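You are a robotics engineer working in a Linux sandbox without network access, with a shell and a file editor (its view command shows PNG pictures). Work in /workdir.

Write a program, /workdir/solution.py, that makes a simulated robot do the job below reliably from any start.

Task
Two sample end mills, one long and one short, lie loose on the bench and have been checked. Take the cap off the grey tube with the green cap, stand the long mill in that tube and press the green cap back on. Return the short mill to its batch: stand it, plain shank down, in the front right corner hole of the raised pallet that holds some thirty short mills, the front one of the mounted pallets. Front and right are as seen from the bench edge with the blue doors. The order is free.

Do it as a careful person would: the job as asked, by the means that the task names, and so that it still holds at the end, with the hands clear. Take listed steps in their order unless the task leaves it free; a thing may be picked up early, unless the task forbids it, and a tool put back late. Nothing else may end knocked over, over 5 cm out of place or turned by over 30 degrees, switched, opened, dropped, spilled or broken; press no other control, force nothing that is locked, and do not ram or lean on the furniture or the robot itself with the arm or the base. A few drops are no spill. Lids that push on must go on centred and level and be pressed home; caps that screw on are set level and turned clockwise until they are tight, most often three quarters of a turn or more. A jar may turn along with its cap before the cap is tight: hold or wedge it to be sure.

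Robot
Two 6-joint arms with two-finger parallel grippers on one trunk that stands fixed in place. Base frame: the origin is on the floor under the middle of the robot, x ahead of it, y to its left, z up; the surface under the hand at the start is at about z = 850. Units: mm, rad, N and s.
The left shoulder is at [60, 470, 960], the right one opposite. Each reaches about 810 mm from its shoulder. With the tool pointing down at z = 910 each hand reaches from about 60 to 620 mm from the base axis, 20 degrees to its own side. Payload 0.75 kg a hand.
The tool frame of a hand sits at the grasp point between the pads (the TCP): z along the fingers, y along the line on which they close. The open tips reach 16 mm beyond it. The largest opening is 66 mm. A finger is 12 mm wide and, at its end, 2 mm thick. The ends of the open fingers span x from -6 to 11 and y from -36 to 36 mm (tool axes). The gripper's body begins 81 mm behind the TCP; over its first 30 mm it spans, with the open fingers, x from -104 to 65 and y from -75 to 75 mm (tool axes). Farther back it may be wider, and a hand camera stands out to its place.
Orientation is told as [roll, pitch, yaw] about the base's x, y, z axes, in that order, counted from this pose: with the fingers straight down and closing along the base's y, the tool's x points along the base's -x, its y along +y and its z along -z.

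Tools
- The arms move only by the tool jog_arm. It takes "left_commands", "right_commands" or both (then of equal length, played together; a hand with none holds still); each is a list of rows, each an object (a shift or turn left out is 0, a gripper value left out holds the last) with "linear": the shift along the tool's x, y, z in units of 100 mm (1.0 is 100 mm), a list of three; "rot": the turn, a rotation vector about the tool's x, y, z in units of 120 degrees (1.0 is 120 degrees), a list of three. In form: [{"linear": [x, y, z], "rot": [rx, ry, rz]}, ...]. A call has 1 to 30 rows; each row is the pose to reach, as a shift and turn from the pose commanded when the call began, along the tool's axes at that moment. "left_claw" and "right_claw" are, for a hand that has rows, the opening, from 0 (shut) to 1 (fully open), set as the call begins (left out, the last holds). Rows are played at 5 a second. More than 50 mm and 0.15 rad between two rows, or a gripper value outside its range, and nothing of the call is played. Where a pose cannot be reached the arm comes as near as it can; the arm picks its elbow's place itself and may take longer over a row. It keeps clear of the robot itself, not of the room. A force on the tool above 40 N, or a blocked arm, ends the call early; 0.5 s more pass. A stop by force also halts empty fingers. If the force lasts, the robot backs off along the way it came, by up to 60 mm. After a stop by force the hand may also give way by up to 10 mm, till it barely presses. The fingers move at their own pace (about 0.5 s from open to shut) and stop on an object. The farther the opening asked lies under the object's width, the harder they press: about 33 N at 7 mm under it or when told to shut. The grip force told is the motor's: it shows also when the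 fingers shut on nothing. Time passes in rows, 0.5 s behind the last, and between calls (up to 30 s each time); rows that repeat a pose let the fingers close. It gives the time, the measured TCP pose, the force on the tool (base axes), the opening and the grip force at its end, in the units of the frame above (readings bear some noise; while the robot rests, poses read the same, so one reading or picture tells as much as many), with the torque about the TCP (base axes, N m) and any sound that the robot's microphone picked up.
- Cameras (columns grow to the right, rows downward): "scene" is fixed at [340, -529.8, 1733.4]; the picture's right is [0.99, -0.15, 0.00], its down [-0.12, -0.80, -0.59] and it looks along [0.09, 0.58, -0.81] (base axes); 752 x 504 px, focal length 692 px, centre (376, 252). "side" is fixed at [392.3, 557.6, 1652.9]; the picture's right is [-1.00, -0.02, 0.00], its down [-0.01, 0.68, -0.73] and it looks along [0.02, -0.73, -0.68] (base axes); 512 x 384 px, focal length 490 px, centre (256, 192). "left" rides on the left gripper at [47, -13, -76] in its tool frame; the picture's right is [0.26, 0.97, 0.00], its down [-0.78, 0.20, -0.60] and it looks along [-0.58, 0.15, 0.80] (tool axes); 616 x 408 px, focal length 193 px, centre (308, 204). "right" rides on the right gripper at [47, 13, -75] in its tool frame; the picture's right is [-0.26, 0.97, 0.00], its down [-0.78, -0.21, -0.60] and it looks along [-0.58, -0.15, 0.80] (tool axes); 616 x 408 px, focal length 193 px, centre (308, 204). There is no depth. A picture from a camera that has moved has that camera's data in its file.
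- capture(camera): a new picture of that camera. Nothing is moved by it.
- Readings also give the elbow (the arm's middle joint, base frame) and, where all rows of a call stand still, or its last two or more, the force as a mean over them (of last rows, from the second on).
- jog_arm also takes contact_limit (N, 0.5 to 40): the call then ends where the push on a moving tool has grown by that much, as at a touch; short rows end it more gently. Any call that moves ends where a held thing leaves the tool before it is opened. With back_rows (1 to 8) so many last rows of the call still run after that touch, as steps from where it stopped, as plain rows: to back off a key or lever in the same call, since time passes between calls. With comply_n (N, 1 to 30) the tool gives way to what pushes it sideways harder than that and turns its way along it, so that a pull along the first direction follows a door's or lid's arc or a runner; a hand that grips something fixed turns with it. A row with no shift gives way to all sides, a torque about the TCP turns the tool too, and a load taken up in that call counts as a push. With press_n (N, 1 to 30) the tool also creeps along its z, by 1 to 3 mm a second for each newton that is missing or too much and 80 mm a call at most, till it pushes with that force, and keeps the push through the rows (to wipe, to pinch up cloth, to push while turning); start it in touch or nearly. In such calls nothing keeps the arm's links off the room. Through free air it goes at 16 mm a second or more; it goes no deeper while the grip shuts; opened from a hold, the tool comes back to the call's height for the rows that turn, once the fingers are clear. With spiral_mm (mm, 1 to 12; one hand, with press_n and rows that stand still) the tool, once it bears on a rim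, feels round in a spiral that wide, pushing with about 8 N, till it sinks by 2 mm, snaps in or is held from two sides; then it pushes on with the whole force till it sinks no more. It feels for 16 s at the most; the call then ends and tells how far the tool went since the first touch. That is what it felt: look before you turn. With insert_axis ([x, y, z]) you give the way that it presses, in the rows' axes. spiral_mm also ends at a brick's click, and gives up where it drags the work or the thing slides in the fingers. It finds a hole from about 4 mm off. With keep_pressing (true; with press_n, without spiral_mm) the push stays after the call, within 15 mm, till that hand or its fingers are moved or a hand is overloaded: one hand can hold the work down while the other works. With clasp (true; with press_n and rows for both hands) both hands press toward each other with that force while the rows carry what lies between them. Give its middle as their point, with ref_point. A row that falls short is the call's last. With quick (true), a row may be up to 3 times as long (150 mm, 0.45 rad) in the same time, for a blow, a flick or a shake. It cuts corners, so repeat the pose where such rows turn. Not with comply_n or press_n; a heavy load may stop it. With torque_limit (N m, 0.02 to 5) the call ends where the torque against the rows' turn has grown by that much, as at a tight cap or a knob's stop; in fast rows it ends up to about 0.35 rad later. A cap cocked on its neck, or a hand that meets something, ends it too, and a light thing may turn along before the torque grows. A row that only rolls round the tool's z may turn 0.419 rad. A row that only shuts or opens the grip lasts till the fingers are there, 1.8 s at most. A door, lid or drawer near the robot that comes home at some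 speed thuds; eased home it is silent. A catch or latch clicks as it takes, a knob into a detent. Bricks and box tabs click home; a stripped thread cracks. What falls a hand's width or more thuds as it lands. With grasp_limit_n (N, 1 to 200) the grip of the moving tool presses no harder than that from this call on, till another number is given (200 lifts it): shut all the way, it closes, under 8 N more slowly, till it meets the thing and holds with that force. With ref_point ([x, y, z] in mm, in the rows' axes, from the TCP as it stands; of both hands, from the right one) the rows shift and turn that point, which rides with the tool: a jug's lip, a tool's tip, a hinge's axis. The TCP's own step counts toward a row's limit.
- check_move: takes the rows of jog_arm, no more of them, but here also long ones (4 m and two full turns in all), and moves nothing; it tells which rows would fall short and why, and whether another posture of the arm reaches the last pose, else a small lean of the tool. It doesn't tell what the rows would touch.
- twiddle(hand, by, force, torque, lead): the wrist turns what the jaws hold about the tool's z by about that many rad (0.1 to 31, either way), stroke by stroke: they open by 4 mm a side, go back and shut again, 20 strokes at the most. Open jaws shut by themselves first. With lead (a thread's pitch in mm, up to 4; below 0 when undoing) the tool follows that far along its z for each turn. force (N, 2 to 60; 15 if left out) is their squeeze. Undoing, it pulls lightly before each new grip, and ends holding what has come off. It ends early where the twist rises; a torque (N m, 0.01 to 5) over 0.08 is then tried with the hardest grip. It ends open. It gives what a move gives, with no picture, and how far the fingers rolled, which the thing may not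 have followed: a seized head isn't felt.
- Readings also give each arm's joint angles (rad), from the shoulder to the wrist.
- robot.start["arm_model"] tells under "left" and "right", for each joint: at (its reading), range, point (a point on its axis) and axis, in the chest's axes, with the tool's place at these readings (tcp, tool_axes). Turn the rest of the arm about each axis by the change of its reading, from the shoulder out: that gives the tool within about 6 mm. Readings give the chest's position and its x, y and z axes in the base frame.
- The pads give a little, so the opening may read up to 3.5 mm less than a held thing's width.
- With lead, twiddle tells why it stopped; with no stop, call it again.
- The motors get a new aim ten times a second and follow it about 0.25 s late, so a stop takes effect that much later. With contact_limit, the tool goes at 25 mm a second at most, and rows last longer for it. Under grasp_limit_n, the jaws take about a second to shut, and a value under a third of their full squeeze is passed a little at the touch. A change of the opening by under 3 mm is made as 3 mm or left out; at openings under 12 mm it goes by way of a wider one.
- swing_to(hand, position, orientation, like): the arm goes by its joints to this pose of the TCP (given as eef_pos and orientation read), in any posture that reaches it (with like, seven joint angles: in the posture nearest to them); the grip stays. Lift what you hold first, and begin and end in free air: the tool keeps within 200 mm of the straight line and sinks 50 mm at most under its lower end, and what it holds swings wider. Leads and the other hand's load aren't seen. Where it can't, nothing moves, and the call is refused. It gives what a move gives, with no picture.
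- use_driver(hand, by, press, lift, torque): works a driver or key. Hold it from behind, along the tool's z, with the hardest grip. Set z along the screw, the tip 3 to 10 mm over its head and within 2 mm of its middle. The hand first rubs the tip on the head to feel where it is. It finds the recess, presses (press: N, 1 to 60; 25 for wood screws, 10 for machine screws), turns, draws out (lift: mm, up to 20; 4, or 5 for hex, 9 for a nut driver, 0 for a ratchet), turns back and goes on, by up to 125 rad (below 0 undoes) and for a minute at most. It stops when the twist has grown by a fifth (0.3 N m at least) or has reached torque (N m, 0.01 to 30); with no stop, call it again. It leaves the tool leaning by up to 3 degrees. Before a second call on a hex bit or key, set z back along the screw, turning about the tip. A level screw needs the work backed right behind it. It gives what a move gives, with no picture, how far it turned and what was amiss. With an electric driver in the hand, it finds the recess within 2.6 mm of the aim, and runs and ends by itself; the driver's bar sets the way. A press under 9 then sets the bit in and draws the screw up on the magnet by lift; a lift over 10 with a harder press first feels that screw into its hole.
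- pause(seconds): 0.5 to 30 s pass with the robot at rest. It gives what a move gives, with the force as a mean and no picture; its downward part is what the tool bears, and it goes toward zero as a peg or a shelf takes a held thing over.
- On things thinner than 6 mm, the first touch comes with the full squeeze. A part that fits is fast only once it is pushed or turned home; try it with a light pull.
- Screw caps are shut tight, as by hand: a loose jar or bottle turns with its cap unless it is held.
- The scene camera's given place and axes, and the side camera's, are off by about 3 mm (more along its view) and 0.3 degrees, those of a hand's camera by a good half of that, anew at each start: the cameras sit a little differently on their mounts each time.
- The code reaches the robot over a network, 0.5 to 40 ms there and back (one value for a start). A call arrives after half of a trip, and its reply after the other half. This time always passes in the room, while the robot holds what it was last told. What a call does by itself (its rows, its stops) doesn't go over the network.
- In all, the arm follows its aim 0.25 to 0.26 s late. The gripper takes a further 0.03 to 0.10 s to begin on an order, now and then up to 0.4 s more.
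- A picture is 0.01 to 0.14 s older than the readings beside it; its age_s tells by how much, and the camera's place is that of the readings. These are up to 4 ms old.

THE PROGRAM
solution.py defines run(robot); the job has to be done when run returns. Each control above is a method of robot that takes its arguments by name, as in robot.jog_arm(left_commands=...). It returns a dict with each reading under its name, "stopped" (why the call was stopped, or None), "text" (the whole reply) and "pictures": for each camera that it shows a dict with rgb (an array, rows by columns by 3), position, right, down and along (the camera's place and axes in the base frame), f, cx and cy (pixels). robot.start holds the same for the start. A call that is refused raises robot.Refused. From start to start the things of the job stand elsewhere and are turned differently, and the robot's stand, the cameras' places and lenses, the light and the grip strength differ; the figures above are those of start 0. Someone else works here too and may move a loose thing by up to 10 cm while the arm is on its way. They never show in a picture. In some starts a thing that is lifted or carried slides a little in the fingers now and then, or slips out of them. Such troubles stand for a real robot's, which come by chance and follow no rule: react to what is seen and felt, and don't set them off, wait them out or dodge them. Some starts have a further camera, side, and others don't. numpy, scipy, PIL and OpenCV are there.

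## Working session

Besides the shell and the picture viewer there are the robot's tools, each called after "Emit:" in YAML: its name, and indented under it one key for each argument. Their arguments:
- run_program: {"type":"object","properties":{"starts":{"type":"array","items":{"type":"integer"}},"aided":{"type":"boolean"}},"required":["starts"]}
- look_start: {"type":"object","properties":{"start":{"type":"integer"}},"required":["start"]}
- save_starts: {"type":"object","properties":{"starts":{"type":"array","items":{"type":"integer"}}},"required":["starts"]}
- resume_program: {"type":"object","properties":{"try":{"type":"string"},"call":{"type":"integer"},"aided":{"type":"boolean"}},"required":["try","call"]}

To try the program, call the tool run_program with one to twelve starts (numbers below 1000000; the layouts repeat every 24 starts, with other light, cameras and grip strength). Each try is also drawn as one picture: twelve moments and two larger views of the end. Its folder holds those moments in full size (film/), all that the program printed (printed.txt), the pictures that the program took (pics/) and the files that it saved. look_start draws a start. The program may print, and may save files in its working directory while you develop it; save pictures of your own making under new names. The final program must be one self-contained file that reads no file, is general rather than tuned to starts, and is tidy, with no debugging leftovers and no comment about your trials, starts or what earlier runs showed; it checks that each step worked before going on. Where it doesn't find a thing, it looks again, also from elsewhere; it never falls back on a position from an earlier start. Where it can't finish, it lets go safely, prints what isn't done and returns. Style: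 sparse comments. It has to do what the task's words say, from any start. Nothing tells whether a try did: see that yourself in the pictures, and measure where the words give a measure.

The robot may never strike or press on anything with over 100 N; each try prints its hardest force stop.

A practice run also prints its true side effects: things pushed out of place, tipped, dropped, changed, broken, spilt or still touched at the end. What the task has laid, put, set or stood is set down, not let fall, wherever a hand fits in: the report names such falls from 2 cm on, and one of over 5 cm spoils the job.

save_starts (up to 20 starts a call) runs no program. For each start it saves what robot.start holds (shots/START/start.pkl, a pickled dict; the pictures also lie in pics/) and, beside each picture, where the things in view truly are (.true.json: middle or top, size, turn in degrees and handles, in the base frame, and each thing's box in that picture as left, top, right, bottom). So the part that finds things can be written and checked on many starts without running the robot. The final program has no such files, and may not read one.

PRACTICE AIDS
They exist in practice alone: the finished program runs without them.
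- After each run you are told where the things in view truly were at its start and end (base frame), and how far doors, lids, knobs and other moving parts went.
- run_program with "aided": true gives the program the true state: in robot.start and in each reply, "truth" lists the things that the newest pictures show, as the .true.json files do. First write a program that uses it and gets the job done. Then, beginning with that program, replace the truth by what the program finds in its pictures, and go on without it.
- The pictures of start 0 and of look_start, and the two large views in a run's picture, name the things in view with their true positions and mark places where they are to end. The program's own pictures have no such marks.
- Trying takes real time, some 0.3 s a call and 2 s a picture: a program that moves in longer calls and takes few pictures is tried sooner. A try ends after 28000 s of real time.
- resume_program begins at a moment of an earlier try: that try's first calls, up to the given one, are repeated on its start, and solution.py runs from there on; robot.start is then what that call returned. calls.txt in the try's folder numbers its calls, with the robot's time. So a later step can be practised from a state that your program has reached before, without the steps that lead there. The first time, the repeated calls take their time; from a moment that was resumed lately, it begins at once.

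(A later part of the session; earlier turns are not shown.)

```bash
cd /workdir && sed -n 620,1170p solution.py
```

```text
            commands.append(self.ahead(aim, sense))
        stopped = self.send(commands + [commands[-1], self.ahead(aim)])
        if stopped:
            self.rest()
            raise Trouble("the %s arm was stopped: %s" % (self.side, stopped))

    def move(self, p, R, at=TCP, loose=False, step=20.0, within=None):
        """Goes straight to a pose; with `within` it corrects till it is that near. Gives what is left."""
        aim = p
        for attempt in range(5 if within else 1):
            path = self.path(aim, R, at, loose, step)
            if path is None:
                raise Trouble("out of the %s arm's reach" % self.side)
            self.follow(path)
            left = p - self.hand().point(at)
            if (np.abs(left) < np.multiply(within or 0, [1, 1, 2])).all():
                break
            aim = aim + np.clip(0.5 * left, -1, 1) * (attempt > 0)
        return left

    def push(self, anchor, at, force):
        """Pushes with the tool's point `at`, such that the hand stays in the anchor posture if it is held there."""
        hand = self.hand(anchor)
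        torque = force @ hand.jacobian(hand.point(at))[:3]
        return self.send([self.ahead(anchor, np.tanh(torque / 300)) + torque / STIFFNESS] * 3)

    def grip(self, width, **options):
        """Sets the opening, 0 to hold, and gives the opening reached."""
        if self.command is None:
            self.rest()
        if width == 0 or abs(width - self.width) > 2:
            self.send([self.command] * 4, width, **options)
        return self.width

    def park(self, things):
        if np.abs(self.q - self.parked).max() > 0.1:
            self.travel(self.parked, things, 35)

    def facing(self, p, dip, at=TCP):
        """The posture, or None, that has the tool's point `at` at p and the fingers pointing away from the shoulder."""
        R = aimed(bearing(p - self.model.shoulder), dip)
        for q in self.model.postures(p - R @ at, R)[:1]:
            q = self.model.solve(p, R, np.r_[q[:3], 0, np.pi / 2 + dip - q[1] - q[2], 0], at, loose=True)
            return q if workable(q) else None
        return None

    def in_view(self, q, points):
        """The share of the points that the camera would see past the fingers."""
        x, y, z = (self.hand(q).local(points) - self.mount[0]).T
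        return np.mean((x > -0.42 * z) & (x < 0.15 * z) & (np.abs(y) < z))

    def viewpoints(self, target, rise, far, count, aside=0.0, yaws=None):
        """Random postures in which the camera looks down on a target, past the fingers."""
        u, found = self.random.uniform, []
        yaws = yaws or bearing(target - self.model.shoulder) + np.array([-1.1, 1.1])
        for _ in range(count):
            angle = u(*rise)
            sight = heading(u(*yaws)) * np.cos(angle) - Z * np.sin(angle)
            inside = [u(-0.2, -0.05), u(-aside, aside), 1]
            R = axes(sight, X) @ about_z(u(-np.pi, np.pi)) @ axes(inside, X).T
            found += filter(workable, self.model.postures(target - sight * u(*far) - R @ self.mount[0], R))
        return np.array([q for q in found if q[2] > 0.8 and abs(q[3]) < 1.6 and q[4] > -0.8]).reshape(-1, 6)


# ---- The readings are off by millimetres and degrees, so each arm first learns its errors from views of the pallet.

ERROR_SIZES = np.r_[100, 100, 4, np.radians([0.5, 0.5, 3, 1, 1, 4, 3, 1.5]), 1.5, 1.5, 2.5, np.radians([0.2] * 3)]
VIEWS_TO_CALIBRATE = 9


def view_misfit(arm, model, q, place, axes_seen, middle):
    """How far, in standard errors, the modelled camera is from one that was locked on holes around `middle`."""
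    p, R = arm.camera(q, model)
    far = np.linalg.norm(middle - place) / 200
    return np.r_[((middle - p) @ R - (middle - place) @ axes_seen) / (0.3 + far * np.array([0.1, 0.1, 0.4])),
                 turn_of(axes_seen.T @ R) / (0.001 + 0.001 * far)]


def fit_errors(arm, sightings):
    """Fits the arm's model. Gives the information on the scaled errors and each sighting's misfit."""
    usual = np.r_[-USUAL_PALLET, np.zeros(14)]

    def misfits(scaled):
        model = Model(arm.side, usual + scaled * ERROR_SIZES)
        return np.concatenate([view_misfit(arm, model, *sighting) for sighting in sightings] + [scaled])
    fit = least_squares(misfits, (arm.model.errors - usual) / ERROR_SIZES)
    arm.model = Model(arm.side, usual + fit.x * ERROR_SIZES)
    return fit.jac.T @ fit.jac, np.sqrt((fit.fun[:-17].reshape(-1, 6) ** 2).mean(axis=1))


def pallet_viewpoints(arm, margin):
    """Postures in which the camera sees many empty holes on the arm's side of the pallet, and their middle."""
    middle = np.array([40, 20 if arm.side == "right" else 200, PLATE])
    found = arm.viewpoints(middle, (0.65, 1.4), (140, 300), 2500, aside=0.6)
    found = found[arm.clearance(found, [ANYWHERE]) > margin]
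    holes = middle + level_grid(-50, 90, -40, 40, 0, 20).reshape(-1, 3)
    shares = [arm.in_view(q, holes) for q in found]
    if len(found) < 10:
        raise Trouble("the %s arm has no good view of the pallet" % arm.side)
    return found[shares >= np.percentile(shares, 35)], middle


def most_telling(arm, candidates, middle, information):
    def worth(q):
        seen = (q, *arm.camera(q), middle)
        nudged = (Model(arm.side, arm.model.errors + 1e-4 * step) for step in np.diag(ERROR_SIZES))
        slopes = np.array([view_misfit(arm, model, *seen) for model in nudged]) / 1e-4
        return np.linalg.slogdet(information + slopes @ slopes.T)[1] - 0.15 * np.abs(q - arm.q).sum()
    return max(candidates[arm.random.permutation(len(candidates))[:60]], key=worth)


def sight_pallet(arm, reach, degrees):
    """Looks for the pallet near where the arm's model has it. With no reach, the model has to be right within a hole."""
    view = arm.look()
    if reach:
        steps = np.arange(-degrees, degrees + 1, 3)
        turns = [np.radians(r) for r in itertools.product(steps, repeat=3) if np.linalg.norm(r) <= 1.25 * degrees]
        found = find_plate(view, (-reach, reach, -reach, reach), turns)
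    else:
        found = lock_on_holes(view.nudged(np.r_[-PLATE * Z, 0, 0, 0]), view.grey(), (7, 3, 2), (6.0, 0.03))
    if found is None or found[2] < 0.35 or len(found[1]) < 14:
        return None
    return arm.q, found[0].p + PLATE * Z, found[0].R, found[1].mean(axis=0) + PLATE * Z


def first_sighting(arm, reach):
    """Looks from high up, and from other places if need be."""
    spot = np.array([-90.0, -50.0, 1170.0]) if arm.side == "right" else np.array([-120.0, 170.0, 1130.0])
    for shift in ((0, 0, 0), (-60, 0, 0), (0, -50, 0), (-40, 50, 0), (40, 0, 0), (-100, -50, 0), (-40, -100, 0)):
        p = spot + shift
        for q in filter(workable, arm.model.postures(p, aimed(0.45 if arm.side == "right" else -0.2, 0.7))[:1]):
            arm.travel(q, [ANYWHERE], 40)
            if sighting := sight_pallet(arm, reach, 6):
                return sighting
    raise Trouble("the pallet was not found")


def calibrate(arm, reach):
    sightings = [first_sighting(arm, reach)]
    information, _ = fit_errors(arm, sightings)
    for _ in range(3 * VIEWS_TO_CALIBRATE):
        rough = len(sightings) < 4
        try:
            arm.travel(most_telling(arm, *pallet_viewpoints(arm, 45 if rough else 30), information), [ANYWHERE], 35)
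        except Trouble:
            continue
        if sighting := sight_pallet(arm, 45 if rough else 0, 3):
            sightings.append(sighting)
            information, misfits = fit_errors(arm, sightings)
            if len(sightings) >= 5 and misfits.max() > 2.5:
                del sightings[misfits.argmax()]
                information, _ = fit_errors(arm, sightings)
            elif len(sightings) >= VIEWS_TO_CALIBRATE:
                return
    raise Trouble("the %s arm could not be calibrated" % arm.side)


def calibrated_arms(robot):
    left, right = Arm(robot, "left"), Arm(robot, "right")
    left.other, right.other = right, left
    left.park([ANYWHERE])
    calibrate(right, 150)
    right.park([ANYWHERE])
    left.model = Model("left", np.r_[right.model.errors[:2], np.zeros(15)])
    calibrate(left, 60)
    left.park([ANYWHERE])
    return left, right


# ---- Finding the things in a picture.

CLEAR_BENCH = (-356, -45, -300, 620)
ON_TUBE, ON_BENCH = BENCH + TUBE_H + CAP_H / 2 - CAP_OVERLAP, BENCH + CAP_H / 2

Fit = collections.namedtuple("Fit", "middle axis seen")    # seen: the share of the outline that is found


def disc(size):
    return cv2.getStructuringElement(cv2.MORPH_ELLIPSE, (size, size))


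def circle(centre, axis, radius, count=72):
    frame, a = axes(axis, [0.3, 0.8, 0.01]), np.linspace(0, 2 * np.pi, count, endpoint=False)
    return centre + radius * np.column_stack([np.cos(a), np.sin(a)]) @ frame[:, :2].T


def profiles(image, pixels, normals, reach):
    """Samples of a picture across an outline, and how far outside it they lie."""
    steps = np.arange(-reach, reach + 0.01, 0.25)
    uv = (pixels[:, None] + steps[:, None] * normals[:, None]).astype(np.float32)
    return cv2.remap(image, uv[..., 0], uv[..., 1], cv2.INTER_CUBIC, borderMode=cv2.BORDER_REPLICATE), steps


def peaks(response, steps):
    """The place and height of each row's peak. The height is 0 where the peak is at an end."""
    best = response.argmax(axis=1)
    rows, i = np.arange(len(response)), np.clip(best, 1, len(steps) - 2)
    fine = vertex(response[rows, i - 1], response[rows, i], response[rows, i + 1])
    return steps[i] + 0.25 * fine, np.maximum(response[rows, i], 0) * (best == i)


def outline(pixels, count=80):
    """Evenly spaced points on the hull of some pixels, with the outward normals."""
    hull = cv2.convexHull(pixels.astype(np.float32))[:, 0].astype(float)
    hull = np.vstack([hull, hull[:1]])
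    run = np.r_[0, np.cumsum(np.linalg.norm(np.diff(hull, axis=0), axis=1))]
    spots = (np.arange(count) + 0.5) / count * run[-1]
    points = np.column_stack([np.interp(spots, run, hull[:, k]) for k in (0, 1)])
    normals = unit(np.diff(hull, axis=0)[np.searchsorted(run, spots) - 1])[:, ::-1] * [1, -1]
    return points, normals * np.sign(((points - hull.mean(axis=0)) * normals).sum(axis=1, keepdims=True))


def fit_outline(view, shape, guess, slack, locate, reaches):
    """Shifts and tips a convex shape till its outline lies where `locate` finds edges. `slack` is the doubt in x, y, z
    and in its lean toward the camera."""
    found, hinge = np.zeros(4), unit(np.cross(Z, guess - view.p))

    def pixels(by):
        return view.project(guess + by[:3] + shape @ turn(by[3] * hinge))
    for reach in reaches:
        points, normals = outline(pixels(found))
        offsets, weights = locate(points, normals, reach)
        edges = (points * normals).sum(axis=1) + offsets

        def off(by):
            return (pixels(by) @ normals.T).max(axis=0) - edges

        def misfit(by):
            robust = off(by) / np.sqrt(1 + (off(by) / (0.2 * reach)) ** 2)
            return np.r_[robust * weights, 0.3 * by / slack]
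        found = least_squares(misfit, found, x_scale=[1, 1, 1, 0.02]).x
    return Fit(guess + found[:3], Z @ turn(found[3] * hinge), np.mean((weights > 0.5) & (np.abs(off(found)) < 0.6)))


def greenness(view):
    rgb = blur(view.rgb.astype(np.float32), 0.5)
    usual = np.median(rgb[::4, ::4].reshape(-1, 3), axis=0)
    r, g, b = np.moveaxis(rgb * (usual.mean() / usual), -1, 0)
    return (g - np.maximum(r, b)) / (g + 15), g - (r + b) / 2


def fit_cap(view, guess, slack):
    share, amount = greenness(view)

    def locate(points, normals, reach):
        values, steps = profiles(np.minimum(share, 0.35), points, normals, reach)
        rough, drop = peaks(-np.gradient(cv2.blur(values, (5, 1)), axis=1), steps)
        values, steps = profiles(amount, points + rough[:, None] * normals, normals, 2)
        inner, outer = values[:, :3].mean(axis=1), values[:, -3:].mean(axis=1)
        covered = np.clip((values - outer[:, None]) / np.maximum(inner - outer, 1)[:, None], 0, 1).mean(axis=1)
        return rough + (covered - 0.5) * 4.25, np.clip((inner - outer) / 16, 0, 1) * (drop > 0.012)
    shape = np.vstack([circle(end * Z * CAP_H / 2, Z, CAP_R) for end in (1, -1)])
    return fit_outline(view, shape, guess, np.array(slack), locate, (8, 4, 2))


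def fit_rim(view, guess):
    """The open tube's rim shows as a bright ring."""
    grey = view.grey()
    ridges = blur(grey, 0.7) - blur(grey, 2.0)

    def locate(points, normals, reach):
        offsets, height = peaks(*profiles(ridges, points, normals, reach))
        return offsets, np.clip(height / 6, 0, 1)
    return fit_outline(view, circle(0, Z, RIM_R), guess, np.array([4, 4, 0.3, 0.05]), locate, (8, 4, 2))


def spot_cap(view):
    """The middle of the green cap, whether it is on the tube or lies on the bench, or None."""
    count, _, boxes, middles = cv2.connectedComponentsWithStats((greenness(view)[0] > 0.17).astype(np.uint8))
    found = []
    for i, z in itertools.product(range(1, count), (ON_TUBE, ON_BENCH)):
        guess = view.on_level(middles[i], z)
        size = boxes[i, cv2.CC_STAT_AREA] / (view.scale(guess) * CAP_R) ** 2
        if 1 < size < 9 and on_bench(guess, -30) and view.scale(guess) > 0.3:
            found.append(fit_cap(view, guess, (10, 10, 0.05, 0.001)))
    best = max(found, key=lambda fit: fit.seen, default=None)
    return best.middle if best and best.seen > 0.4 else None


def on_bench(p, margin):
    x0, x1, y0, y1 = CLEAR_BENCH
    return x0 + margin < p[0] < x1 - margin and y0 + margin < p[1] < y1 - margin


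def fluted(view, grey, end, inward):
    """How much the end of a lying mill differs from the plain stretch next to it."""
    u, v = np.meshgrid(np.arange(0, 26, 0.5), np.arange(-5.5, 5.6, 0.5))
    strip = view.sample(grey, end + u[..., None] * inward + v[..., None] * np.cross(Z, inward))
    strip = cv2.GaussianBlur(np.log(strip + 25), (0, 0), sigmaX=2.5, sigmaY=1)
    return np.abs(strip[:, 7:22] - strip[:, 28:].mean(axis=1, keepdims=True)).mean()


def spot_mills(view):
    """Mills that lie whole in a view, by length: middle, direction to the shank end, how sure that direction is."""
    grey, grid = view.grey(), level_grid(*(np.array(CLEAR_BENCH) + [-30, 30, -30, 30]), BENCH + MILL_R, 1.0)
    plain = cv2.morphologyEx(blur(view.sample(grey, grid), 0.7), cv2.MORPH_OPEN, disc(9))
    around = cv2.morphologyEx(plain, cv2.MORPH_CLOSE, disc(21))
    usable = view.shows(grid, 2) & (np.linalg.norm(grid - view.p, axis=-1) < 1.6 * (view.p[2] - BENCH))
    _, labels, boxes, _ = cv2.connectedComponentsWithStats(((plain < 0.82 * around - 3) & usable).astype(np.uint8))
    light = around * cv2.erode(usable.astype(np.uint8), disc(5))
    found = {}
    for i in np.flatnonzero((boxes[:, cv2.CC_STAT_AREA] > 500) & (boxes[:, cv2.CC_STAT_AREA] < 2500)):
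        points = grid[labels == i]
        middle = points.mean(axis=0)
        along = np.linalg.svd(points - middle, full_matrices=False)[2][0]
        (a, b), width = np.percentile((points - middle) @ along, [0.3, 99.7]), 3.46 * np.std((points - middle) @ np.cross(Z, along))
        middle, length = middle + along * (a + b) / 2, LONG if b - a > (LONG + SHORT) / 2 else SHORT
        if not (-8 < b - a - length < 12 and 7 < width < 18 and on_bench(middle, 0)):
            continue
        ring = [middle + along * u * (length / 2 + 6) + np.cross(Z, along) * v * 13 for u in (-1, -0.5, 0, 0.5, 1) for v in (-1, 0, 1)]
        levels = [light[tuple(np.round(p - grid[0, 0])[1::-1].astype(int))] for p in ring if on_bench(p, 4)]
        if min(levels, default=0) > 0.45 * max(levels + [70]):
            ends = [fluted(view, grey, middle - s * along * length / 2, s * along) for s in (1, -1)]
            sure = np.log(ends[0] / ends[1])
            found[length] = middle, along * np.sign(sure), abs(sure)
    return found


def change(view, before, spot):
    """Where a picture differs, from 0 to 1, from an earlier one that is first laid on it round a spot."""
    now, then = (blur(v.rgb.astype(np.float32), 0.5) for v in (view, before))
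    greys = [v.grey().astype(np.uint8) for v in (before, view)]
    near = cv2.circle(np.zeros_like(greys[0]), view.project(spot).astype(int).tolist(), 90, 1, -1)
    corners = cv2.goodFeaturesToTrack(greys[0], 200, 0.01, 5, mask=near)
    if corners is not None and len(corners) > 10:
        moved = cv2.calcOpticalFlowPyrLK(*greys, corners, None, winSize=(11, 11), maxLevel=1)[0]
        shift = cv2.estimateAffine2D(corners, moved, ransacReprojThreshold=0.5)[0]
        if shift is not None and np.abs(shift[:, :2] - np.eye(2)).max() < 0.04:
            then = cv2.warpAffine(then, shift, near.shape[::-1], flags=cv2.INTER_CUBIC, borderMode=cv2.BORDER_REPLICATE)
    then *= np.median((now[near > 0] + 1) / (then[near > 0] + 1), axis=0)
    doubt = 0.3 * cv2.morphologyEx(then, cv2.MORPH_GRADIENT, disc(3))
    return np.clip((np.abs(now - then) / (9 + 0.2 * then + doubt)).max(axis=2), 0, 1).astype(np.float32)


def find_bar(view, marked, top, along, across, stretch, offsets, leans):
    """Finds a mill, marked in a picture, near the line from `top` along a direction, in its plane with `across`.
    Gives how plainly it is seen within a stretch of the line, a point of its axis near top, its direction,
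    and how far it goes on from that point."""
    normal = unit(np.cross(along, top + along * np.mean(stretch) - view.p))
    side = normal * np.sign(normal @ across)

    def strip(lean, u, v):
        points = top + u[:, None, None] * (along + lean * side) + v[None, :, None] * side
        return np.where(view.shows(points), view.sample(marked, points), np.nan)
    v, k = np.arange(-offsets - 11, offsets + 11.1, 0.25), np.arange(-11, 11.1, 0.25)
    kernel = np.sign(MILL_R - np.abs(k)) * np.exp(-np.abs(np.abs(k) - MILL_R) / 3)
    kernel /= np.where(kernel > 0, kernel[kernel > 0].sum(), -kernel[kernel < 0].sum())
    found = []
    for lean in np.arange(-leans, leans + 0.001, 0.005):
        rows = strip(lean, np.arange(*stretch, 1.0), v)
        score = np.convolve(np.nansum(rows, axis=0) / len(rows), kernel, "valid")
        found.append((score.max(), v[len(k) // 2 + score.argmax()], lean))
    score, offset, lean = max(found)
    u = np.arange(np.mean(stretch), stretch[1] + 40, 0.25)
    inside = np.nan_to_num(strip(lean, u, offset + np.arange(-3.5, 3.6, 0.5)), nan=1).mean(axis=1)
    end = u[np.cumsum(inside - 0.55).argmax()]
    way = along + lean * across / (across @ side)
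    rounding = MILL_R * abs(np.tan(np.arcsin(unit(top + along * end - view.p) @ along)))
    return score, top + offset * across / (across @ side), unit(way), end * np.linalg.norm(way) - 0.8 * rounding


def refind_mill(view, pinch, along, head):
    """Checks from close by that a mill lies under the fingers. Gives the point of its axis at the pinch, or None."""
    grey, across = np.log(blur(view.grey(), 0.5) + 10), np.cross(Z, along)
    beside = pinch + np.arange(15, 45, 2)[:, None, None] * along + np.array([-13, -11, 11, 13])[:, None] * across
    marked = np.clip(np.abs(grey - np.median(view.sample(grey, beside))) / 0.45, 0, 1).astype(np.float32)
    score, top, way, end = find_bar(view, marked, pinch + 40 * along, -along, across, (0, 36), 5, 0.15)
    return top + way * 40 if score > 0.45 and end > 40 + head - 8 else None


def cap_is_at(view, middle):
    """Whether most of the green near a place lies within the outline of a cap that is there."""
    green, inside = greenness(view)[0] > 0.14, np.zeros(view.rgb.shape[:2], np.uint8)
    shape = np.vstack([circle(middle + end * Z * CAP_H / 2, Z, CAP_R + 3) for end in (1, -1)])
    cv2.fillConvexPoly(inside, cv2.convexHull(view.project(shape).astype(np.int32)), 1)
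    near = cv2.dilate(inside, disc(21)) > 0
    return green[inside > 0].sum() > max(0.08 * inside.sum(), 0.85 * green[near].sum())


def mill_shows_through(view, before, rim, axis):
    """Whether a bar darkens the tube's wall, for a camera that has kept its place on the tube."""
    now, then = (blur(v.grey(), 1.0) + 10 for v in (view, before))
    darker = np.clip(12 * np.log(then / now * np.median(now / then)), -1, 1).astype(np.float32)
    score = find_bar(view, darker, rim - 30 * axis, -axis, np.cross(axis, rim - view.p), (0, 70), 7, 0.12)[0]
    return score > 0.25


# ---- What lies where, and how it can be taken.

MILL_PINCH, CAP_PINCH, TUBE_PINCH = 13.3 * Z, 12.0 * Z, 3.0 * Z    # where the fingers hold each, in the tool's frame
HEAD = {SHORT: 37.0, LONG: 13.0}                                   # from a mill's cutter end to the fingers
HOLD_HEIGHT, CAP_DIP, MILL_DIP = BENCH + 85, 0.9, 0.5
ANY_DIP = (0.5, 0.3, 0.1, -0.1, -0.3, -0.5)                        # good enough to move a lying mill
NAMES = {SHORT: "short mill", LONG: "long mill", "tube": "tube", "cap": "cap"}

Mill = collections.namedtuple("Mill", "middle along sure")    # along points to the shank end
Grasp = collections.namedtuple("Grasp", "gap p R out before q")


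def in_finger_plane(dip):
    """The direction, in the tool's frame, that points down when the fingers point `dip` below level."""
    return np.array([np.cos(dip), 0, np.sin(dip)])


def mill_spheres(middle, along, length):
    return rod_spheres(middle - along * length / 2, middle + along * length / 2, MILL_R + 1)


def tube_spheres(foot):
    return rod_spheres(at_height(foot, BENCH + 12), at_height(foot, BENCH + TUBE_H - 8), CAP_R + 1)


def best_grasp(arm, options, at, width, things, loose=False):
    """The option (posture, way out, cost) with the most room round it, or None."""
    rated = []
    for q, out, cost in options:
        if workable(q, least_bend=0.6):
            hand = arm.hand(q)
            way = arm.path(hand.point(at) + out, hand.R, at, loose, start=q)
            if way is not None:
                gap = arm.clearance(np.vstack([q, way]), things, width, touching=True).min()
                rated.append((min(gap, 22) - cost, Grasp(gap, hand.point(at), hand.R, out, way[-1], q)))
    return max((r for r in rated if r[1].gap > 6), key=lambda r: r[0], default=(0, None))[1]


def plan_mill(arm, length, mill, things, dips=(0.5, 0.6, 0.4, 0.3, 0.2)):
    """A grasp from above. Once the mill stands on its shank, the fingers point `dip` below level."""
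    p, options = mill.middle + mill.along * (HEAD[length] - length / 2), []
    for dip in dips:
        R = axes(mill.along * np.sin(dip) - Z * np.cos(dip), mill.along)
        tip = MILL_PINCH + (length - HEAD[length]) * in_finger_plane(dip)
        cost = 25 * abs(dip - MILL_DIP) + 30 * (length == SHORT and not at_ease(arm.facing(HOLE + 30 * Z, dip, tip)))
        for q in arm.model.postures(p - R @ MILL_PINCH, R):
            if abs(q[3]) < 1.7 and q[4] > 0.3:
                options += [(q, 50 * Z, cost), (q, -60 * R[:, 2], cost + 4)]
    return best_grasp(arm, options, MILL_PINCH, 28, things)


def plan_tube(arm, foot, things):
    p = at_height(foot, HOLD_HEIGHT)
    out = -55 * heading(bearing(p - arm.model.shoulder))
    options = [(arm.facing(p, dip, TUBE_PINCH), out, 20 * dip) for dip in (0.15, 0.25, 0.35)]
    return best_grasp(arm, [option for option in options if at_ease(option[0])], TUBE_PINCH, WIDEST, things, True)


def plan_cap(arm, middle, things):
    grasp = best_grasp(arm, [(arm.facing(middle + Z, CAP_DIP, CAP_PINCH), 45 * Z, 0)], CAP_PINCH, 52, things, True)
    return grasp if grasp and grasp.before[2] > 0.7 else None


@contextlib.contextmanager
def supposing(arm, q):
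    """For planning: the arm counts as standing in a posture."""
    now, arm.q = arm.q, q
    try:
        yield
    finally:
        arm.q = now


class Bench:
    """The places of the loose things, as the hands' cameras have seen them."""

    def __init__(self, left, right):
        self.left, self.right = left, right
        self.places = {}     # tube: its foot; cap: its middle; a mill's length: a Mill
        self.holder = None   # the arm that holds the tube
        self.owner = {SHORT: right, LONG: left}

    def tube_is_shut(self):
        return "cap" not in self.places or self.places["cap"][2] > BENCH + 30

    def things(self, *but):
        found = [] if "tube" in self.places else [ANYWHERE]
        for name, place in self.places.items():
            if name in but or name == "cap" and self.tube_is_shut():
                continue
            found.append(tube_spheres(place) if name == "tube" else np.r_[place, 18][None] if name == "cap"
                         else mill_spheres(place.middle, place.along, name))
        return found

    def observe(self, arm):
        """Takes a picture and notes what it shows. Gives the names of these things."""
        view, seen = arm.look(), {}
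        for length, (middle, along, sure) in spot_mills(view).items():
            old = self.places.get(length)
            if old and np.linalg.norm(middle - old.middle) < 7 and abs(along @ old.along) > 0.99:
                sure += old.sure * np.sign(along @ old.along)
            seen[length] = Mill(middle, along * np.copysign(1, sure), abs(sure))
        if (cap := spot_cap(view)) is not None:
            seen["cap"] = cap
            if cap[2] > BENCH + 30 and not self.holder:
                seen["tube"] = at_height(cap, BENCH)
        self.places.update(seen)
        return set(seen)

    def good_viewpoints(self, arm, spot, far, extent):
        """Postures from which the stretch of `extent` to either side of a spot is seen, as far as it can be."""
        found = arm.viewpoints(spot, (1.1, 1.55), far, 400)
        found = found[arm.clearance(found, self.things(), WIDEST) > 25]
        blockers = arm.other.spheres()
        if spot[2] < BENCH + 30 and "tube" in self.places:
            blockers = np.vstack([blockers, tube_spheres(self.places["tube"])])
        points, shares = spot + np.outer([-1, 0, 1], extent), []
        for q in found[:120]:
            rays = np.linspace(points, [arm.camera(q)[0]] * 3, 16).reshape(-1, 3)
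            shares.append(arm.in_view(q, points) + (gap_between(np.insert(rays, 3, 10, axis=1), blockers) > 0))
        return [q for q, share in zip(found, shares) if share == max(shares)]

    def look_at(self, spot, far, first=None, extent=TCP):
        """Looks down on a spot from a new place. Gives the names of the things seen."""
        first = first or (self.right if spot[1] < 130 else self.left)
        for arm in [self.holder.other] if self.holder else [first, first.other]:
            with supposing(arm.other, arm.other.q if self.holder else arm.other.parked):
                found = self.good_viewpoints(arm, spot, far, extent)
            if found:
                if not self.holder:
                    arm.other.park(self.things())
                arm.grip(WIDEST)
                arm.travel(min(found[:12], key=lambda q: np.linalg.norm((q - arm.q) * SWEEP)), self.things())
                return self.observe(arm)
        return set()

    def spot_of(self, name):
        place = self.places[name]
        return at_height(place, ON_TUBE) if name == "tube" else place if name == "cap" else place.middle

    def search(self, name):
        """Looks for a thing where it was last, then all over the bench."""
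        last = self.spot_of(name) if name in self.places else np.array([-230, 120, BENCH])
        spots = [np.array([x, y, BENCH]) for x in (-280, -150) for y in range(-210, 560, 120)]
        spots.sort(key=lambda spot: np.linalg.norm(spot - last))
        for spot in [last] + spots + spots[:8]:
            if name in self.look_at(spot, (280, 340)):
                return
        raise Trouble("the %s was not found" % NAMES[name])

    def locate(self, name, arm=None):
        """Has a close look at a thing. For a mill it goes on till it is clear which end is the shank."""
        for _ in range(8):
            if name not in self.places:
                self.search(name)
            mill = name in (SHORT, LONG) and self.places[name]
            if name not in self.look_at(self.spot_of(name), (170, 240), arm, mill.along * (name / 2 + 16) if mill else TCP):
                self.search(name)
            elif not mill or self.places[name].sure > 1:
                return
        raise Trouble("the %s was not seen well enough" % NAMES[name])

    def suits(self, foot, mills, room):
        """Whether the arms have room for the work on the tube and on these mills if the tube stands at a place."""
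```

```bash
cd /workdir && sed -n 1170,1724p solution.py
```

```text
        """Whether the arms have room for the work on the tube and on these mills if the tube stands at a place."""
        left, right = self.left, self.right

        def mill_plans(arm, length):
            things = self.things(length, "tube") + [tube_spheres(foot)]
            return [plan_mill(arm, length, self.places[length], things)] if length in mills and length in self.places else []
        with supposing(left, left.parked), supposing(right, right.parked):
            hold = plan_tube(right, foot, self.things("tube"))
            if not hold:
                return False
            plans = [hold] + mill_plans(right, SHORT)
            with supposing(right, hold.q):
                plans += [plan_cap(left, at_height(foot, ON_TUBE), self.things("tube"))] + mill_plans(left, LONG)
        return all(plan and plan.gap > room for plan in plans)

    def free_spots(self, near, z):
        """Places on the clear part of the bench, the nearest first."""
        return sorted(level_grid(-300, -110, -150, 420, z, 30).reshape(-1, 3), key=lambda p: np.linalg.norm((p - near)[:2]))


# ---- Taking things up and putting them down.

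HELD_WIDTH = {SHORT: (7, 12), LONG: (7, 12), "tube": (23, 31), "cap": (28, 35)}


def still_holds(arm):
    return arm.holds is not None and arm.width > HELD_WIDTH[arm.holds][0]


def check_hold(arm):
    if not still_holds(arm):
        raise Trouble("the %s slipped out of the fingers" % NAMES[arm.holds])


def close_on(arm, name):
    least, most = HELD_WIDTH[name]
    if not least < arm.grip(0) < most:
        raise Trouble("the fingers missed the %s" % NAMES[name])
    arm.holds = name


def let_go(arm, width, out):
    arm.grip(width)
    arm.holds, arm.load = None, NOTHING
    arm.move(arm.hand().p + out, arm.hand().R, loose=True)


def note_held_mill(arm, tip, axis):
    arm.tip, arm.dip = tip, np.arctan2(axis[2], axis[0])
    arm.load = mill_spheres(tip - axis * arm.holds / 2, axis, arm.holds)


def see_held_mill(arm, before, with_end=True):
    """Measures a held mill with the other hand's camera, which has taken the picture `before` without it."""
    view = arm.other.look()
    check_hold(arm)
    hand, axis = arm.hand(), in_finger_plane(arm.dip)
    reach = (arm.tip - MILL_PINCH) @ axis
    score, top, way, end = find_bar(view, change(view, before, hand.point(arm.tip)), hand.point(arm.tip - reach * axis),
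                                    hand.R @ axis, hand.R @ np.cross(axis, Y), (max(12, reach - 70), reach - 12), 5, 0.3)
    if score < 0.25:
        raise Trouble("the %s was not seen in the fingers" % NAMES[arm.holds])
    note_held_mill(arm, hand.local(top + way * (end if with_end else reach)), way @ hand.R)


def stand_over(arm, p, within=None, tilt=0.0, nod=0.0):
    """Brings the held thing's lower end to p. Its top leans to the arm's left by `tilt`, ahead by `nod`. Gives what is left."""
    yaw = bearing(p - arm.model.shoulder)
    left = arm.move(p, turn(-tilt * heading(yaw)) @ aimed(yaw, arm.dip + nod), arm.tip, True, 10, within)
    check_hold(arm)
    return left


class Handling(Bench):
    def __init__(self, left, right):
        super().__init__(left, right)
        self.way_back = None   # the arm that first shifted the tube, and from where

    def take_mill(self, length):
        arm = self.owner[length]
        self.locate(length, arm)
        if not plan_mill(arm, length, self.places[length], self.things(length)):
            if not self.make_room(lambda spot: self.suits(spot, (length, LONG), 14)):
                self.relay_mill(length)
            if self.holder is arm:
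                self.release_tube()
            self.locate(length, arm)
        self.lift_mill(arm, length, plan_mill(arm, length, self.places[length], self.things(length)))

    def relay_mill(self, length):
        """Has either arm move a mill that lies awkwardly to where its own arm can take it."""
        owner, shut = self.owner[length], self.tube_is_shut()

        def helper(foot):
            things = self.things(length, "tube") + [tube_spheres(foot)]
            for arm in (owner, owner.other) if shut else (owner,):
                with supposing(arm.other, arm.other.parked if shut else arm.other.q):
                    if plan_mill(arm, length, self.places[length], things, ANY_DIP):
                        return arm
            return None
        if not helper(self.places["tube"]):
            self.make_room(lambda spot: helper(spot) and self.suits(spot, (), 14))
        arm = helper(self.places["tube"])
        if not arm:
            raise Trouble("neither hand can get at the %s" % NAMES[length])
        if shut and self.holder:
            self.release_tube()
        self.locate(length, arm)
        if shut:
            arm.other.park(self.things())
        self.lift_mill(arm, length, plan_mill(arm, length, self.places[length], self.things(length), ANY_DIP))
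        self.lay_down(arm)

    def lift_mill(self, arm, length, grasp):
        along = self.places[length].along
        if not grasp:
            raise Trouble("there is no room to take the %s" % NAMES[length])
        arm.grip(28)
        arm.travel(grasp.before, self.things())
        arm.move(grasp.p + 14 * unit(grasp.out), grasp.R, MILL_PINCH, within=1.5)
        p = refind_mill(arm.look(), grasp.p, along, HEAD[length])
        if p is None:
            raise Trouble("the %s is not where it was" % NAMES[length])
        high = -arm.move(p - 4 * Z, grasp.R, MILL_PINCH, step=8)[2] - 4
        if high > 5:
            raise Trouble("the fingers met something over the %s" % NAMES[length])
        close_on(arm, length)
        pinch = MILL_PINCH + Z @ grasp.R + (p - arm.hand().point(MILL_PINCH)) @ along * along @ grasp.R
        note_held_mill(arm, pinch + (length - HEAD[length]) * along @ grasp.R, along @ grasp.R)
        arm.move(p + grasp.out, grasp.R, MILL_PINCH, step=12)
        check_hold(arm)

    def take_cap(self):
        """Shuts the left fingers on the cap, on the tube or on the bench."""
        left, middle = self.left, self.places["cap"]
        grasp = plan_cap(left, middle, self.things("cap", "tube" if self.tube_is_shut() else None))
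        if not grasp:
            raise Trouble("there is no room to take the cap")
        left.grip(52)
        left.travel(grasp.before, self.things())
        for height, within in ((16, 1.2), (2.5, 0.8)):
            middle, _, seen = fit_cap(left.look(), at_height(middle, self.places["cap"][2]), (4, 4, 1, 0.001))
            if seen < 0.45:
                raise Trouble("the cap is not where it was")
            left.move(middle + height * Z, grasp.R, CAP_PINCH, True, 10, within)
        close_on(left, "cap")
        left.load, left.tip, left.dip = np.r_[CAP_PINCH, 18][None], left.hand().local(middle - CAP_H / 2 * Z), CAP_DIP

    def cap_places(self, near):
        things = self.things("cap")
        for spot in self.free_spots(near, ON_BENCH):
            grasp = gap_between(np.r_[spot, 45][None], np.vstack(things)) > 0 and plan_cap(self.left, spot, things)
            if grasp and grasp.gap > 20:
                yield spot, grasp

    def mill_places(self, arm, near):
        """Where the arm can lay its mill so that the mill's own arm can take it."""
        length = arm.holds
        owner, things = self.owner[length], self.things(length)
        for room, angle, spot in itertools.product((20, 8), (0, 0.7, -0.7, 1.4, -1.4), self.free_spots(near, BENCH + MILL_R)):
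            mill = Mill(spot, heading(angle), 0)
            if gap_between(mill_spheres(spot, mill.along, length), np.vstack(things)) < room + 5:
                continue
            grasp = plan_mill(arm, length, mill, things, [np.clip(arm.dip, -0.62, 0.62)])
            with supposing(owner.other, owner.other.q if self.holder else owner.other.parked):
                again = grasp and plan_mill(owner, length, mill, things)
            if again and min(grasp.gap, again.gap) > room:
                yield mill, grasp

    def lay_down(self, arm, near=None):
        """Puts the held mill or cap on a free place of the bench, by default in front of the arm that needs it."""
        name = arm.holds
        near = np.array([-230, -40 if name == SHORT else 270, 0]) if near is None else near
        load, arm.load = arm.load, NOTHING
        place, grasp = next(self.cap_places(near) if name == "cap" else self.mill_places(arm, near), (None, None))
        arm.load, at = load, CAP_PINCH if name == "cap" else MILL_PINCH
        if not grasp:
            raise Trouble("there is no room to put the %s down" % NAMES[name])
        arm.travel(grasp.before, self.things(name))
        arm.move(grasp.p + 12 * unit(grasp.out), grasp.R, at, name == "cap")
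        check_hold(arm)
        arm.move(grasp.p - 5 * Z, grasp.R, at, name == "cap", step=8)
        self.places[name] = place
        let_go(arm, 52 if name == "cap" else 28, grasp.out)

    def take_tube(self, arm):
        self.locate("tube", arm)
        grasp = plan_tube(arm, self.places["tube"], self.things("tube"))
        if not grasp:
            raise Trouble("there is no room to take the tube")
        arm.grip(WIDEST)
        arm.travel(grasp.before, self.things())
        cap = self.spot_of("tube")
        for back, within in ((grasp.out / 2, 1.5), (0, 0.8)):
            if not cap_is_at(arm.look(), cap):
                raise Trouble("the tube is not where it was")
            arm.move(grasp.p + back, grasp.R, TUBE_PINCH, True, 10, within)
        self.grip_tube(arm)

    def grip_tube(self, arm):
        """Shuts the fingers on the standing tube and notes its foot and axis in the tool's frame."""
        close_on(arm, "tube")
        hand = arm.hand()
        middle = hand.point(hand.local(at_height(self.places["tube"], hand.p[2])) * [1, 0, 1])
        self.holder, self.places["tube"] = arm, at_height(middle, BENCH)
        self.foot, self.upright = hand.local(self.places["tube"]), Z @ hand.R

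    def seat_tube(self):
        """Lets the held tube stand by itself and grips it anew."""
        self.places["tube"] = at_height(self.holder.hand().point(self.foot), BENCH)
        self.holder.grip(36)
        self.grip_tube(self.holder)

    def rim(self):
        """The middle of the held tube's rim, and its axis."""
        hand = self.holder.hand()
        return hand.point(self.foot + self.upright * TUBE_H), hand.R @ self.upright

    def release_tube(self):
        arm, self.holder = self.holder, None
        let_go(arm, WIDEST, -55 * unit(arm.hand().R[:, 2] * [1, 1, 0]))

    def shift_tube(self, arm, goal):
        """Carries the tube just above the bench and stands it at the goal, still holding it."""
        if self.holder is arm.other:
            self.release_tube()
        if not self.holder:
            self.take_tube(arm)
        arm.other.park(self.things())
        start, upright = self.places["tube"], arm.hand().R
        self.way_back = self.way_back or (arm, start)
        try:
            for p, step in ((start + 7 * Z, 10), (goal + 7 * Z, 5), (goal - 3 * Z, 5)):
                arm.move(p, upright, self.foot, True, step)
                check_hold(arm)
        finally:
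            self.places["tube"] = at_height(arm.hand().point(self.foot), BENCH)
            if self.tube_is_shut():
                self.places["cap"] = self.spot_of("tube")
        self.seat_tube()

    def make_room(self, suits):
        """Shifts the tube to the nearest place that suits. Tells whether there is one."""
        foot, lying = self.places["tube"], np.vstack([[0, 0, 0, 0], *self.things("tube")])
        least = min(10, gap_between(tube_spheres(foot), lying) - 1)
        for spot in self.free_spots(foot, BENCH):
            way = np.vstack([tube_spheres(p) for p in np.linspace(foot, spot, 12)])
            if gap_between(way, lying) > least and suits(spot):
                for arm in (self.right, self.left) if self.tube_is_shut() else (self.right,):
                    with supposing(arm.other, arm.other.parked):
                        holds = [plan_tube(arm, p, self.things("tube")) for p in np.linspace(foot, spot, 4)]
                    if all(holds):
                        self.shift_tube(arm, spot)
                        return True
        return False

    def free_hands(self):
        """After a mishap: lifts the hands clear and puts down what they still hold, but for the tube."""
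        if self.holder and not still_holds(self.holder):
            self.release_tube()
        for arm in (self.left, self.right):
            if arm is self.holder:
                continue
            if not still_holds(arm):
                arm.holds, arm.load = None, NOTHING
                arm.grip(min(arm.width + 18, WIDEST))
            hand = arm.hand()
            lowest = arm.spheres()[:-14, 2].min()
            for rise in (np.clip(PLATE + 20 - lowest, 0, 170 if arm.holds == LONG else 60), 40, 15):
                if lowest < PLATE + 20 and (path := arm.path(hand.p + rise * Z, hand.R, loose=True)) is not None:
                    arm.follow(path)
                    break
            if arm.holds:
                self.lay_down(arm)

    def persist(self, count, step, *arguments):
        """Does a step, and after a mishap frees the hands and begins it again."""
        for left in reversed(range(count)):
            try:
                return step(*arguments)
            except Trouble as trouble:
                print(trouble)
                for _ in range(3):
                    with contextlib.suppress(Trouble):
                        self.free_hands()
                        break
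                if not left:
                    raise
        return None


# ---- The job.

ENTRY_TILT = 0.18


class Job(Handling):
    def __init__(self, left, right):
        super().__init__(left, right)
        self.offset = np.zeros(3)   # how far the left camera sees the rim from where the right arm has it

    def survey(self):
        for name in ("tube", SHORT, LONG):
            if name not in self.places:
                self.search(name)

    def watch_hole(self, hover):
        """Brings the left camera to where it sees the hole from beside the right hand. Gives its view."""
        left = self.left
        across = bearing(HOLE - self.right.model.shoulder) - np.pi / 2
        found = left.viewpoints(HOLE + 40 * Z, (0.4, 0.7), (180, 230), 400, yaws=(across - 0.05, across + 0.35))
        gaps = left.clearance(found, self.things(), WIDEST)
        with supposing(self.right, hover):
            found = found[np.minimum(gaps, left.clearance(found, (), WIDEST)) > 28]
        if not len(found):
            raise Trouble("the left camera has no view of the hole")
        left.travel(min(found, key=lambda q: np.linalg.norm((q - left.q) * SWEEP)), self.things())
        return left.look()

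    def enter_hole(self, before):
        """Sets the tilted mill's low edge into the hole, draws it against the wall and stands it up."""
        right = self.right
        ahead = heading(bearing(HOLE - right.model.shoulder))
        aside = np.cross(Z, ahead)
        for a, b in ((0, 0), (-2, 0), (2, 0), (0, -3), (-3, 2), (3, 2)):
            aim = HOLE + a * ahead + b * aside
            see_held_mill(right, before)
            stand_over(right, aim - 3 * aside + 8 * Z, (1, 1, 1.5), ENTRY_TILT)
            stand_over(right, aim - 3 * aside - 2 * Z, tilt=ENTRY_TILT)
            stand_over(right, aim + 11 * aside - 1.5 * ahead - 5 * Z, tilt=ENTRY_TILT)
            short = stand_over(right, aim + 5 * aside - 1.5 * ahead - 11 * Z, tilt=0.7 * ENTRY_TILT)
            tip = right.hand().point(right.tip)
            if short[2] > -6 and np.hypot(*tip[:2]) < 6 and self.sink_mill(tip, ahead, aside):
                return
            stand_over(right, at_height(tip, PLATE + 12))
            stand_over(right, HOLE + 30 * Z)
        raise Trouble("the short mill did not go into its hole")

    def sink_mill(self, spot, ahead, aside):
        """Lowers the mill to the pallet's floor. Where its end catches on the second plate, it is stirred round."""
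        right = self.right
        if stand_over(right, at_height(spot, PLATE - 17))[2] < -6:
            return False
        spot = right.hand().point(right.tip)
        for radius in (0, 2, 3.5):
            for a, b, _ in circle(0, Z, radius, 7) if radius else ():
                p = at_height(spot + a * ahead + b * aside, PLATE - PLATE_GAP - 6)
                short = stand_over(right, p, tilt=-b / PLATE_GAP, nod=-a / PLATE_GAP)
                if short[2] > -3:
                    break
            short = stand_over(right, at_height(spot, PLATE - HOLE_DEPTH - 4))
            if short[2] > -8.5:
                return True
        return False

    def return_short_mill(self):
        left, right = self.left, self.right
        self.take_mill(SHORT)
        hover = right.facing(HOLE + 30 * Z, right.dip, right.tip)
        if hover is None or hover[2] < 0.75:
            raise Trouble("the hole is out of reach with this grasp")
        before = self.watch_hole(hover)
        right.travel(hover, self.things(SHORT))
        try:
            self.enter_hole(before)
        except Trouble:
            if still_holds(right):
                raise
        let_go(right, 22, -45 * right.hand().R[:, 2])
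        view = left.look()
        score, foot, _, end = find_bar(view, change(view, before, HOLE + 30 * Z), HOLE + 8 * Z, Z,
                                       heading(bearing(HOLE - right.model.shoulder)), (0, 36), 5, 0.1)
        if score < 0.3 or np.hypot(*foot[:2]) > 4 or not -12 < end + 8 + HOLE_DEPTH - SHORT < 7:
            raise Trouble("the short mill is not seen standing in its hole")
        del self.places[SHORT]

    def hold_tube(self):
        if not self.holder:
            self.locate("tube")
        if not self.suits(self.places["tube"], (LONG,), 6) and not self.make_room(lambda spot: self.suits(spot, (LONG,), 14)):
            self.relay_mill(LONG)
            raise Trouble("the long mill had to be moved first")
        if self.holder is self.left:
            self.release_tube()
        if not self.holder:
            self.take_tube(self.right)

    def see_rim(self, view):
        """Whether the left camera's view shows the open tube."""
        rim = self.rim()[0]
        middle, _, seen = fit_rim(view, rim + self.offset * [1, 1, 0])
        if seen > 0.55:
            self.offset = middle - rim
        return seen > 0.55

    def pull_cap(self):
        """Pulls harder step by step, while the right hand holds the tube down, till the cap comes off."""
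        left, right = self.left, self.right
        self.take_cap()
        below, above = right.q, left.q
        for force in range(6, 36, 3):
            right.push(below, TUBE_PINCH, -Z * min(force + 4, 28))
            left.push(above, CAP_PINCH, Z * force)
            apart = left.hand().p[2] - left.hand(above).p[2] - right.hand().p[2] + right.hand(below).p[2]
            if apart > 9:
                break
        left.rest()
        right.rest()
        if apart <= 9:
            let_go(left, 52, 45 * Z)
            raise Trouble("the cap did not come off")
        left.move(at_height(left.hand(above).point(CAP_PINCH), ON_TUBE + 38), left.hand(above).R, CAP_PINCH, True)
        check_hold(left)
        if not self.see_rim(left.look()):
            raise Trouble("the open tube is not seen")
        self.lay_down(left, self.places["tube"] + [20, 110, 0])

    def open_tube(self):
        if self.holder:
            self.locate("cap", self.holder.other)
        if not self.holder or self.tube_is_shut():
            self.hold_tube()
            self.places["cap"] = self.spot_of("tube")
            self.pull_cap()

    def insert_long_mill(self):
        left, right = self.left, self.right
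        self.take_mill(LONG)
        before = right.look()
        hover = left.facing(self.rim()[0] + self.offset + 30 * Z, left.dip, left.tip)
        if hover is None:
            raise Trouble("the tube is out of reach")
        left.travel(hover, self.things(LONG))
        try:
            self.enter_tube(before)
        except Trouble:
            if still_holds(left):
                raise
        let_go(left, 18, 40 * Z)
        if not mill_shows_through(right.look(), before, *self.rim()):
            raise Trouble("the long mill is not seen in the tube")
        del self.places[LONG]

    def enter_tube(self, before):
        left = self.left
        for _ in range(4):
            aside = unit(left.hand().R[:, 1] * [1, 1, 0])
            mouth = self.rim()[0] + aside * (self.offset @ aside)
            see_held_mill(left, before)
            stand_over(left, mouth + 10 * Z, (1.5, 1.5, 2))
            see_held_mill(left, before, with_end=False)
            stand_over(left, mouth + 6 * Z)
            short = stand_over(left, mouth - 12 * Z)
            if short[2] > -7:
                short = stand_over(left, mouth - (np.linalg.norm(left.tip - MILL_PINCH) - 3) * Z)
                if short[2] > -15:
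                    return
            stand_over(left, mouth + 30 * Z)
        raise Trouble("the long mill did not go into the tube")

    def see_cap_over_rim(self):
        """Measures the held cap and the rim under it in one picture. Gives the middle of the rim."""
        left = self.left
        view, hand = left.look(), left.hand()
        check_hold(left)
        middle, axis, seen = fit_cap(view, hand.point(left.tip) + CAP_H / 2 * Z, (3, 3, 3, 0.15))
        down = -axis @ hand.R
        dip = np.arctan2(down[2], down[0])
        if seen < 0.4 or abs(dip - CAP_DIP) > 0.14:
            raise Trouble("the cap sits askew in the fingers")
        if not self.see_rim(view):
            raise Trouble("the open tube is not seen")
        left.tip, left.dip = hand.local(middle - CAP_H / 2 * axis), dip
        return self.rim()[0] + self.offset

    def hook_cap(self, mouth):
        """Hooks the tilted cap's low edge over the rim, draws it against the tube and levels it. Tells if it went on."""
        left = self.left
        sense = 1 if at_ease(left.facing(mouth + 12 * Z, left.dip + 0.33, left.tip)) else -1
        low_side = sense * heading(bearing(mouth - left.model.shoulder))
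        stand_over(left, mouth + 5 * low_side + 11 * Z, (0.8, 0.8, 1.5), nod=sense * 0.3)
        for out, height, nod in ((5, -3.5, 0.3), (-8, -4, 0.3), (-8, -5, 0.15), (-7, -6, 0.03), (-5, -7, 0)):
            short = stand_over(left, mouth + out * low_side + height * Z, nod=sense * nod)
        return short[2] > -4 and stand_over(left, mouth - 9 * Z)[2] > -5

    def close_tube(self):
        left = self.left
        self.seat_tube()
        self.locate("cap", left)
        self.take_cap()
        left.move(left.hand().p + 45 * Z, left.hand().R, loose=True)
        check_hold(left)
        hover = left.facing(self.rim()[0] + self.offset + 28 * Z, CAP_DIP, left.tip)
        if hover is None:
            raise Trouble("the tube is out of reach")
        left.travel(hover, self.things("cap"))
        ahead = heading(bearing(self.rim()[0] - left.model.shoulder))
        for shift in (0, -2, 2):
            mouth = self.see_cap_over_rim()
            if self.hook_cap(mouth + shift * ahead):
                return self.press_cap()
            stand_over(left, mouth + 28 * Z)
        raise Trouble("the cap did not go on")

    def press_cap(self):
        left, axis = self.left, self.rim()[1]
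        anchor, left.heard = left.q, ""
        for force in range(6, 35, 4):
            if left.push(anchor, left.tip, -axis * force) or "snap" in left.heard:
                break
        left.rest()
        if "snap" not in left.heard:
            raise Trouble("the cap did not snap home")
        let_go(left, 52, 45 * Z)
        fit = fit_cap(left.look(), self.rim()[0] + self.offset - (CAP_OVERLAP - CAP_H / 2) * axis, (2, 2, 2, 0.02))
        self.places["cap"] = self.spot_of("tube")
        if fit.seen < 0.45:
            self.locate("cap", left)
        if not self.tube_is_shut():
            raise Trouble("the cap is not seen on the tube")

    def pack_long_mill(self):
        try:
            if LONG in self.places:
                self.persist(6, self.open_tube)
                self.persist(6, self.insert_long_mill)
        finally:
            if not self.tube_is_shut():
                self.persist(6, self.close_tube)

    def tidy_up(self):
        if self.way_back and np.linalg.norm(self.way_back[1] - self.places["tube"]) > 20:
            self.persist(3, self.shift_tube, *self.way_back)

    def withdraw(self):
        if self.holder:
            self.release_tube()
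        for arm in (self.left, self.right):
            arm.park(self.things())


def run(robot):
    try:
        job = Job(*calibrated_arms(robot))
    except Trouble as trouble:
        print("Not done: neither mill was put away, since %s." % trouble)
        return
    steps = (("finding the things", job.survey, 2), ("returning the short mill", job.return_short_mill, 6),
             ("packing the long mill", job.pack_long_mill, 2), ("putting the tube back", job.tidy_up, 1),
             ("withdrawing the hands", job.withdraw, 3))
    for name, step, count in steps:
        try:
            job.persist(count, step)
        except Trouble as trouble:
            print("Not done: %s, since %s." % (name, trouble))
```

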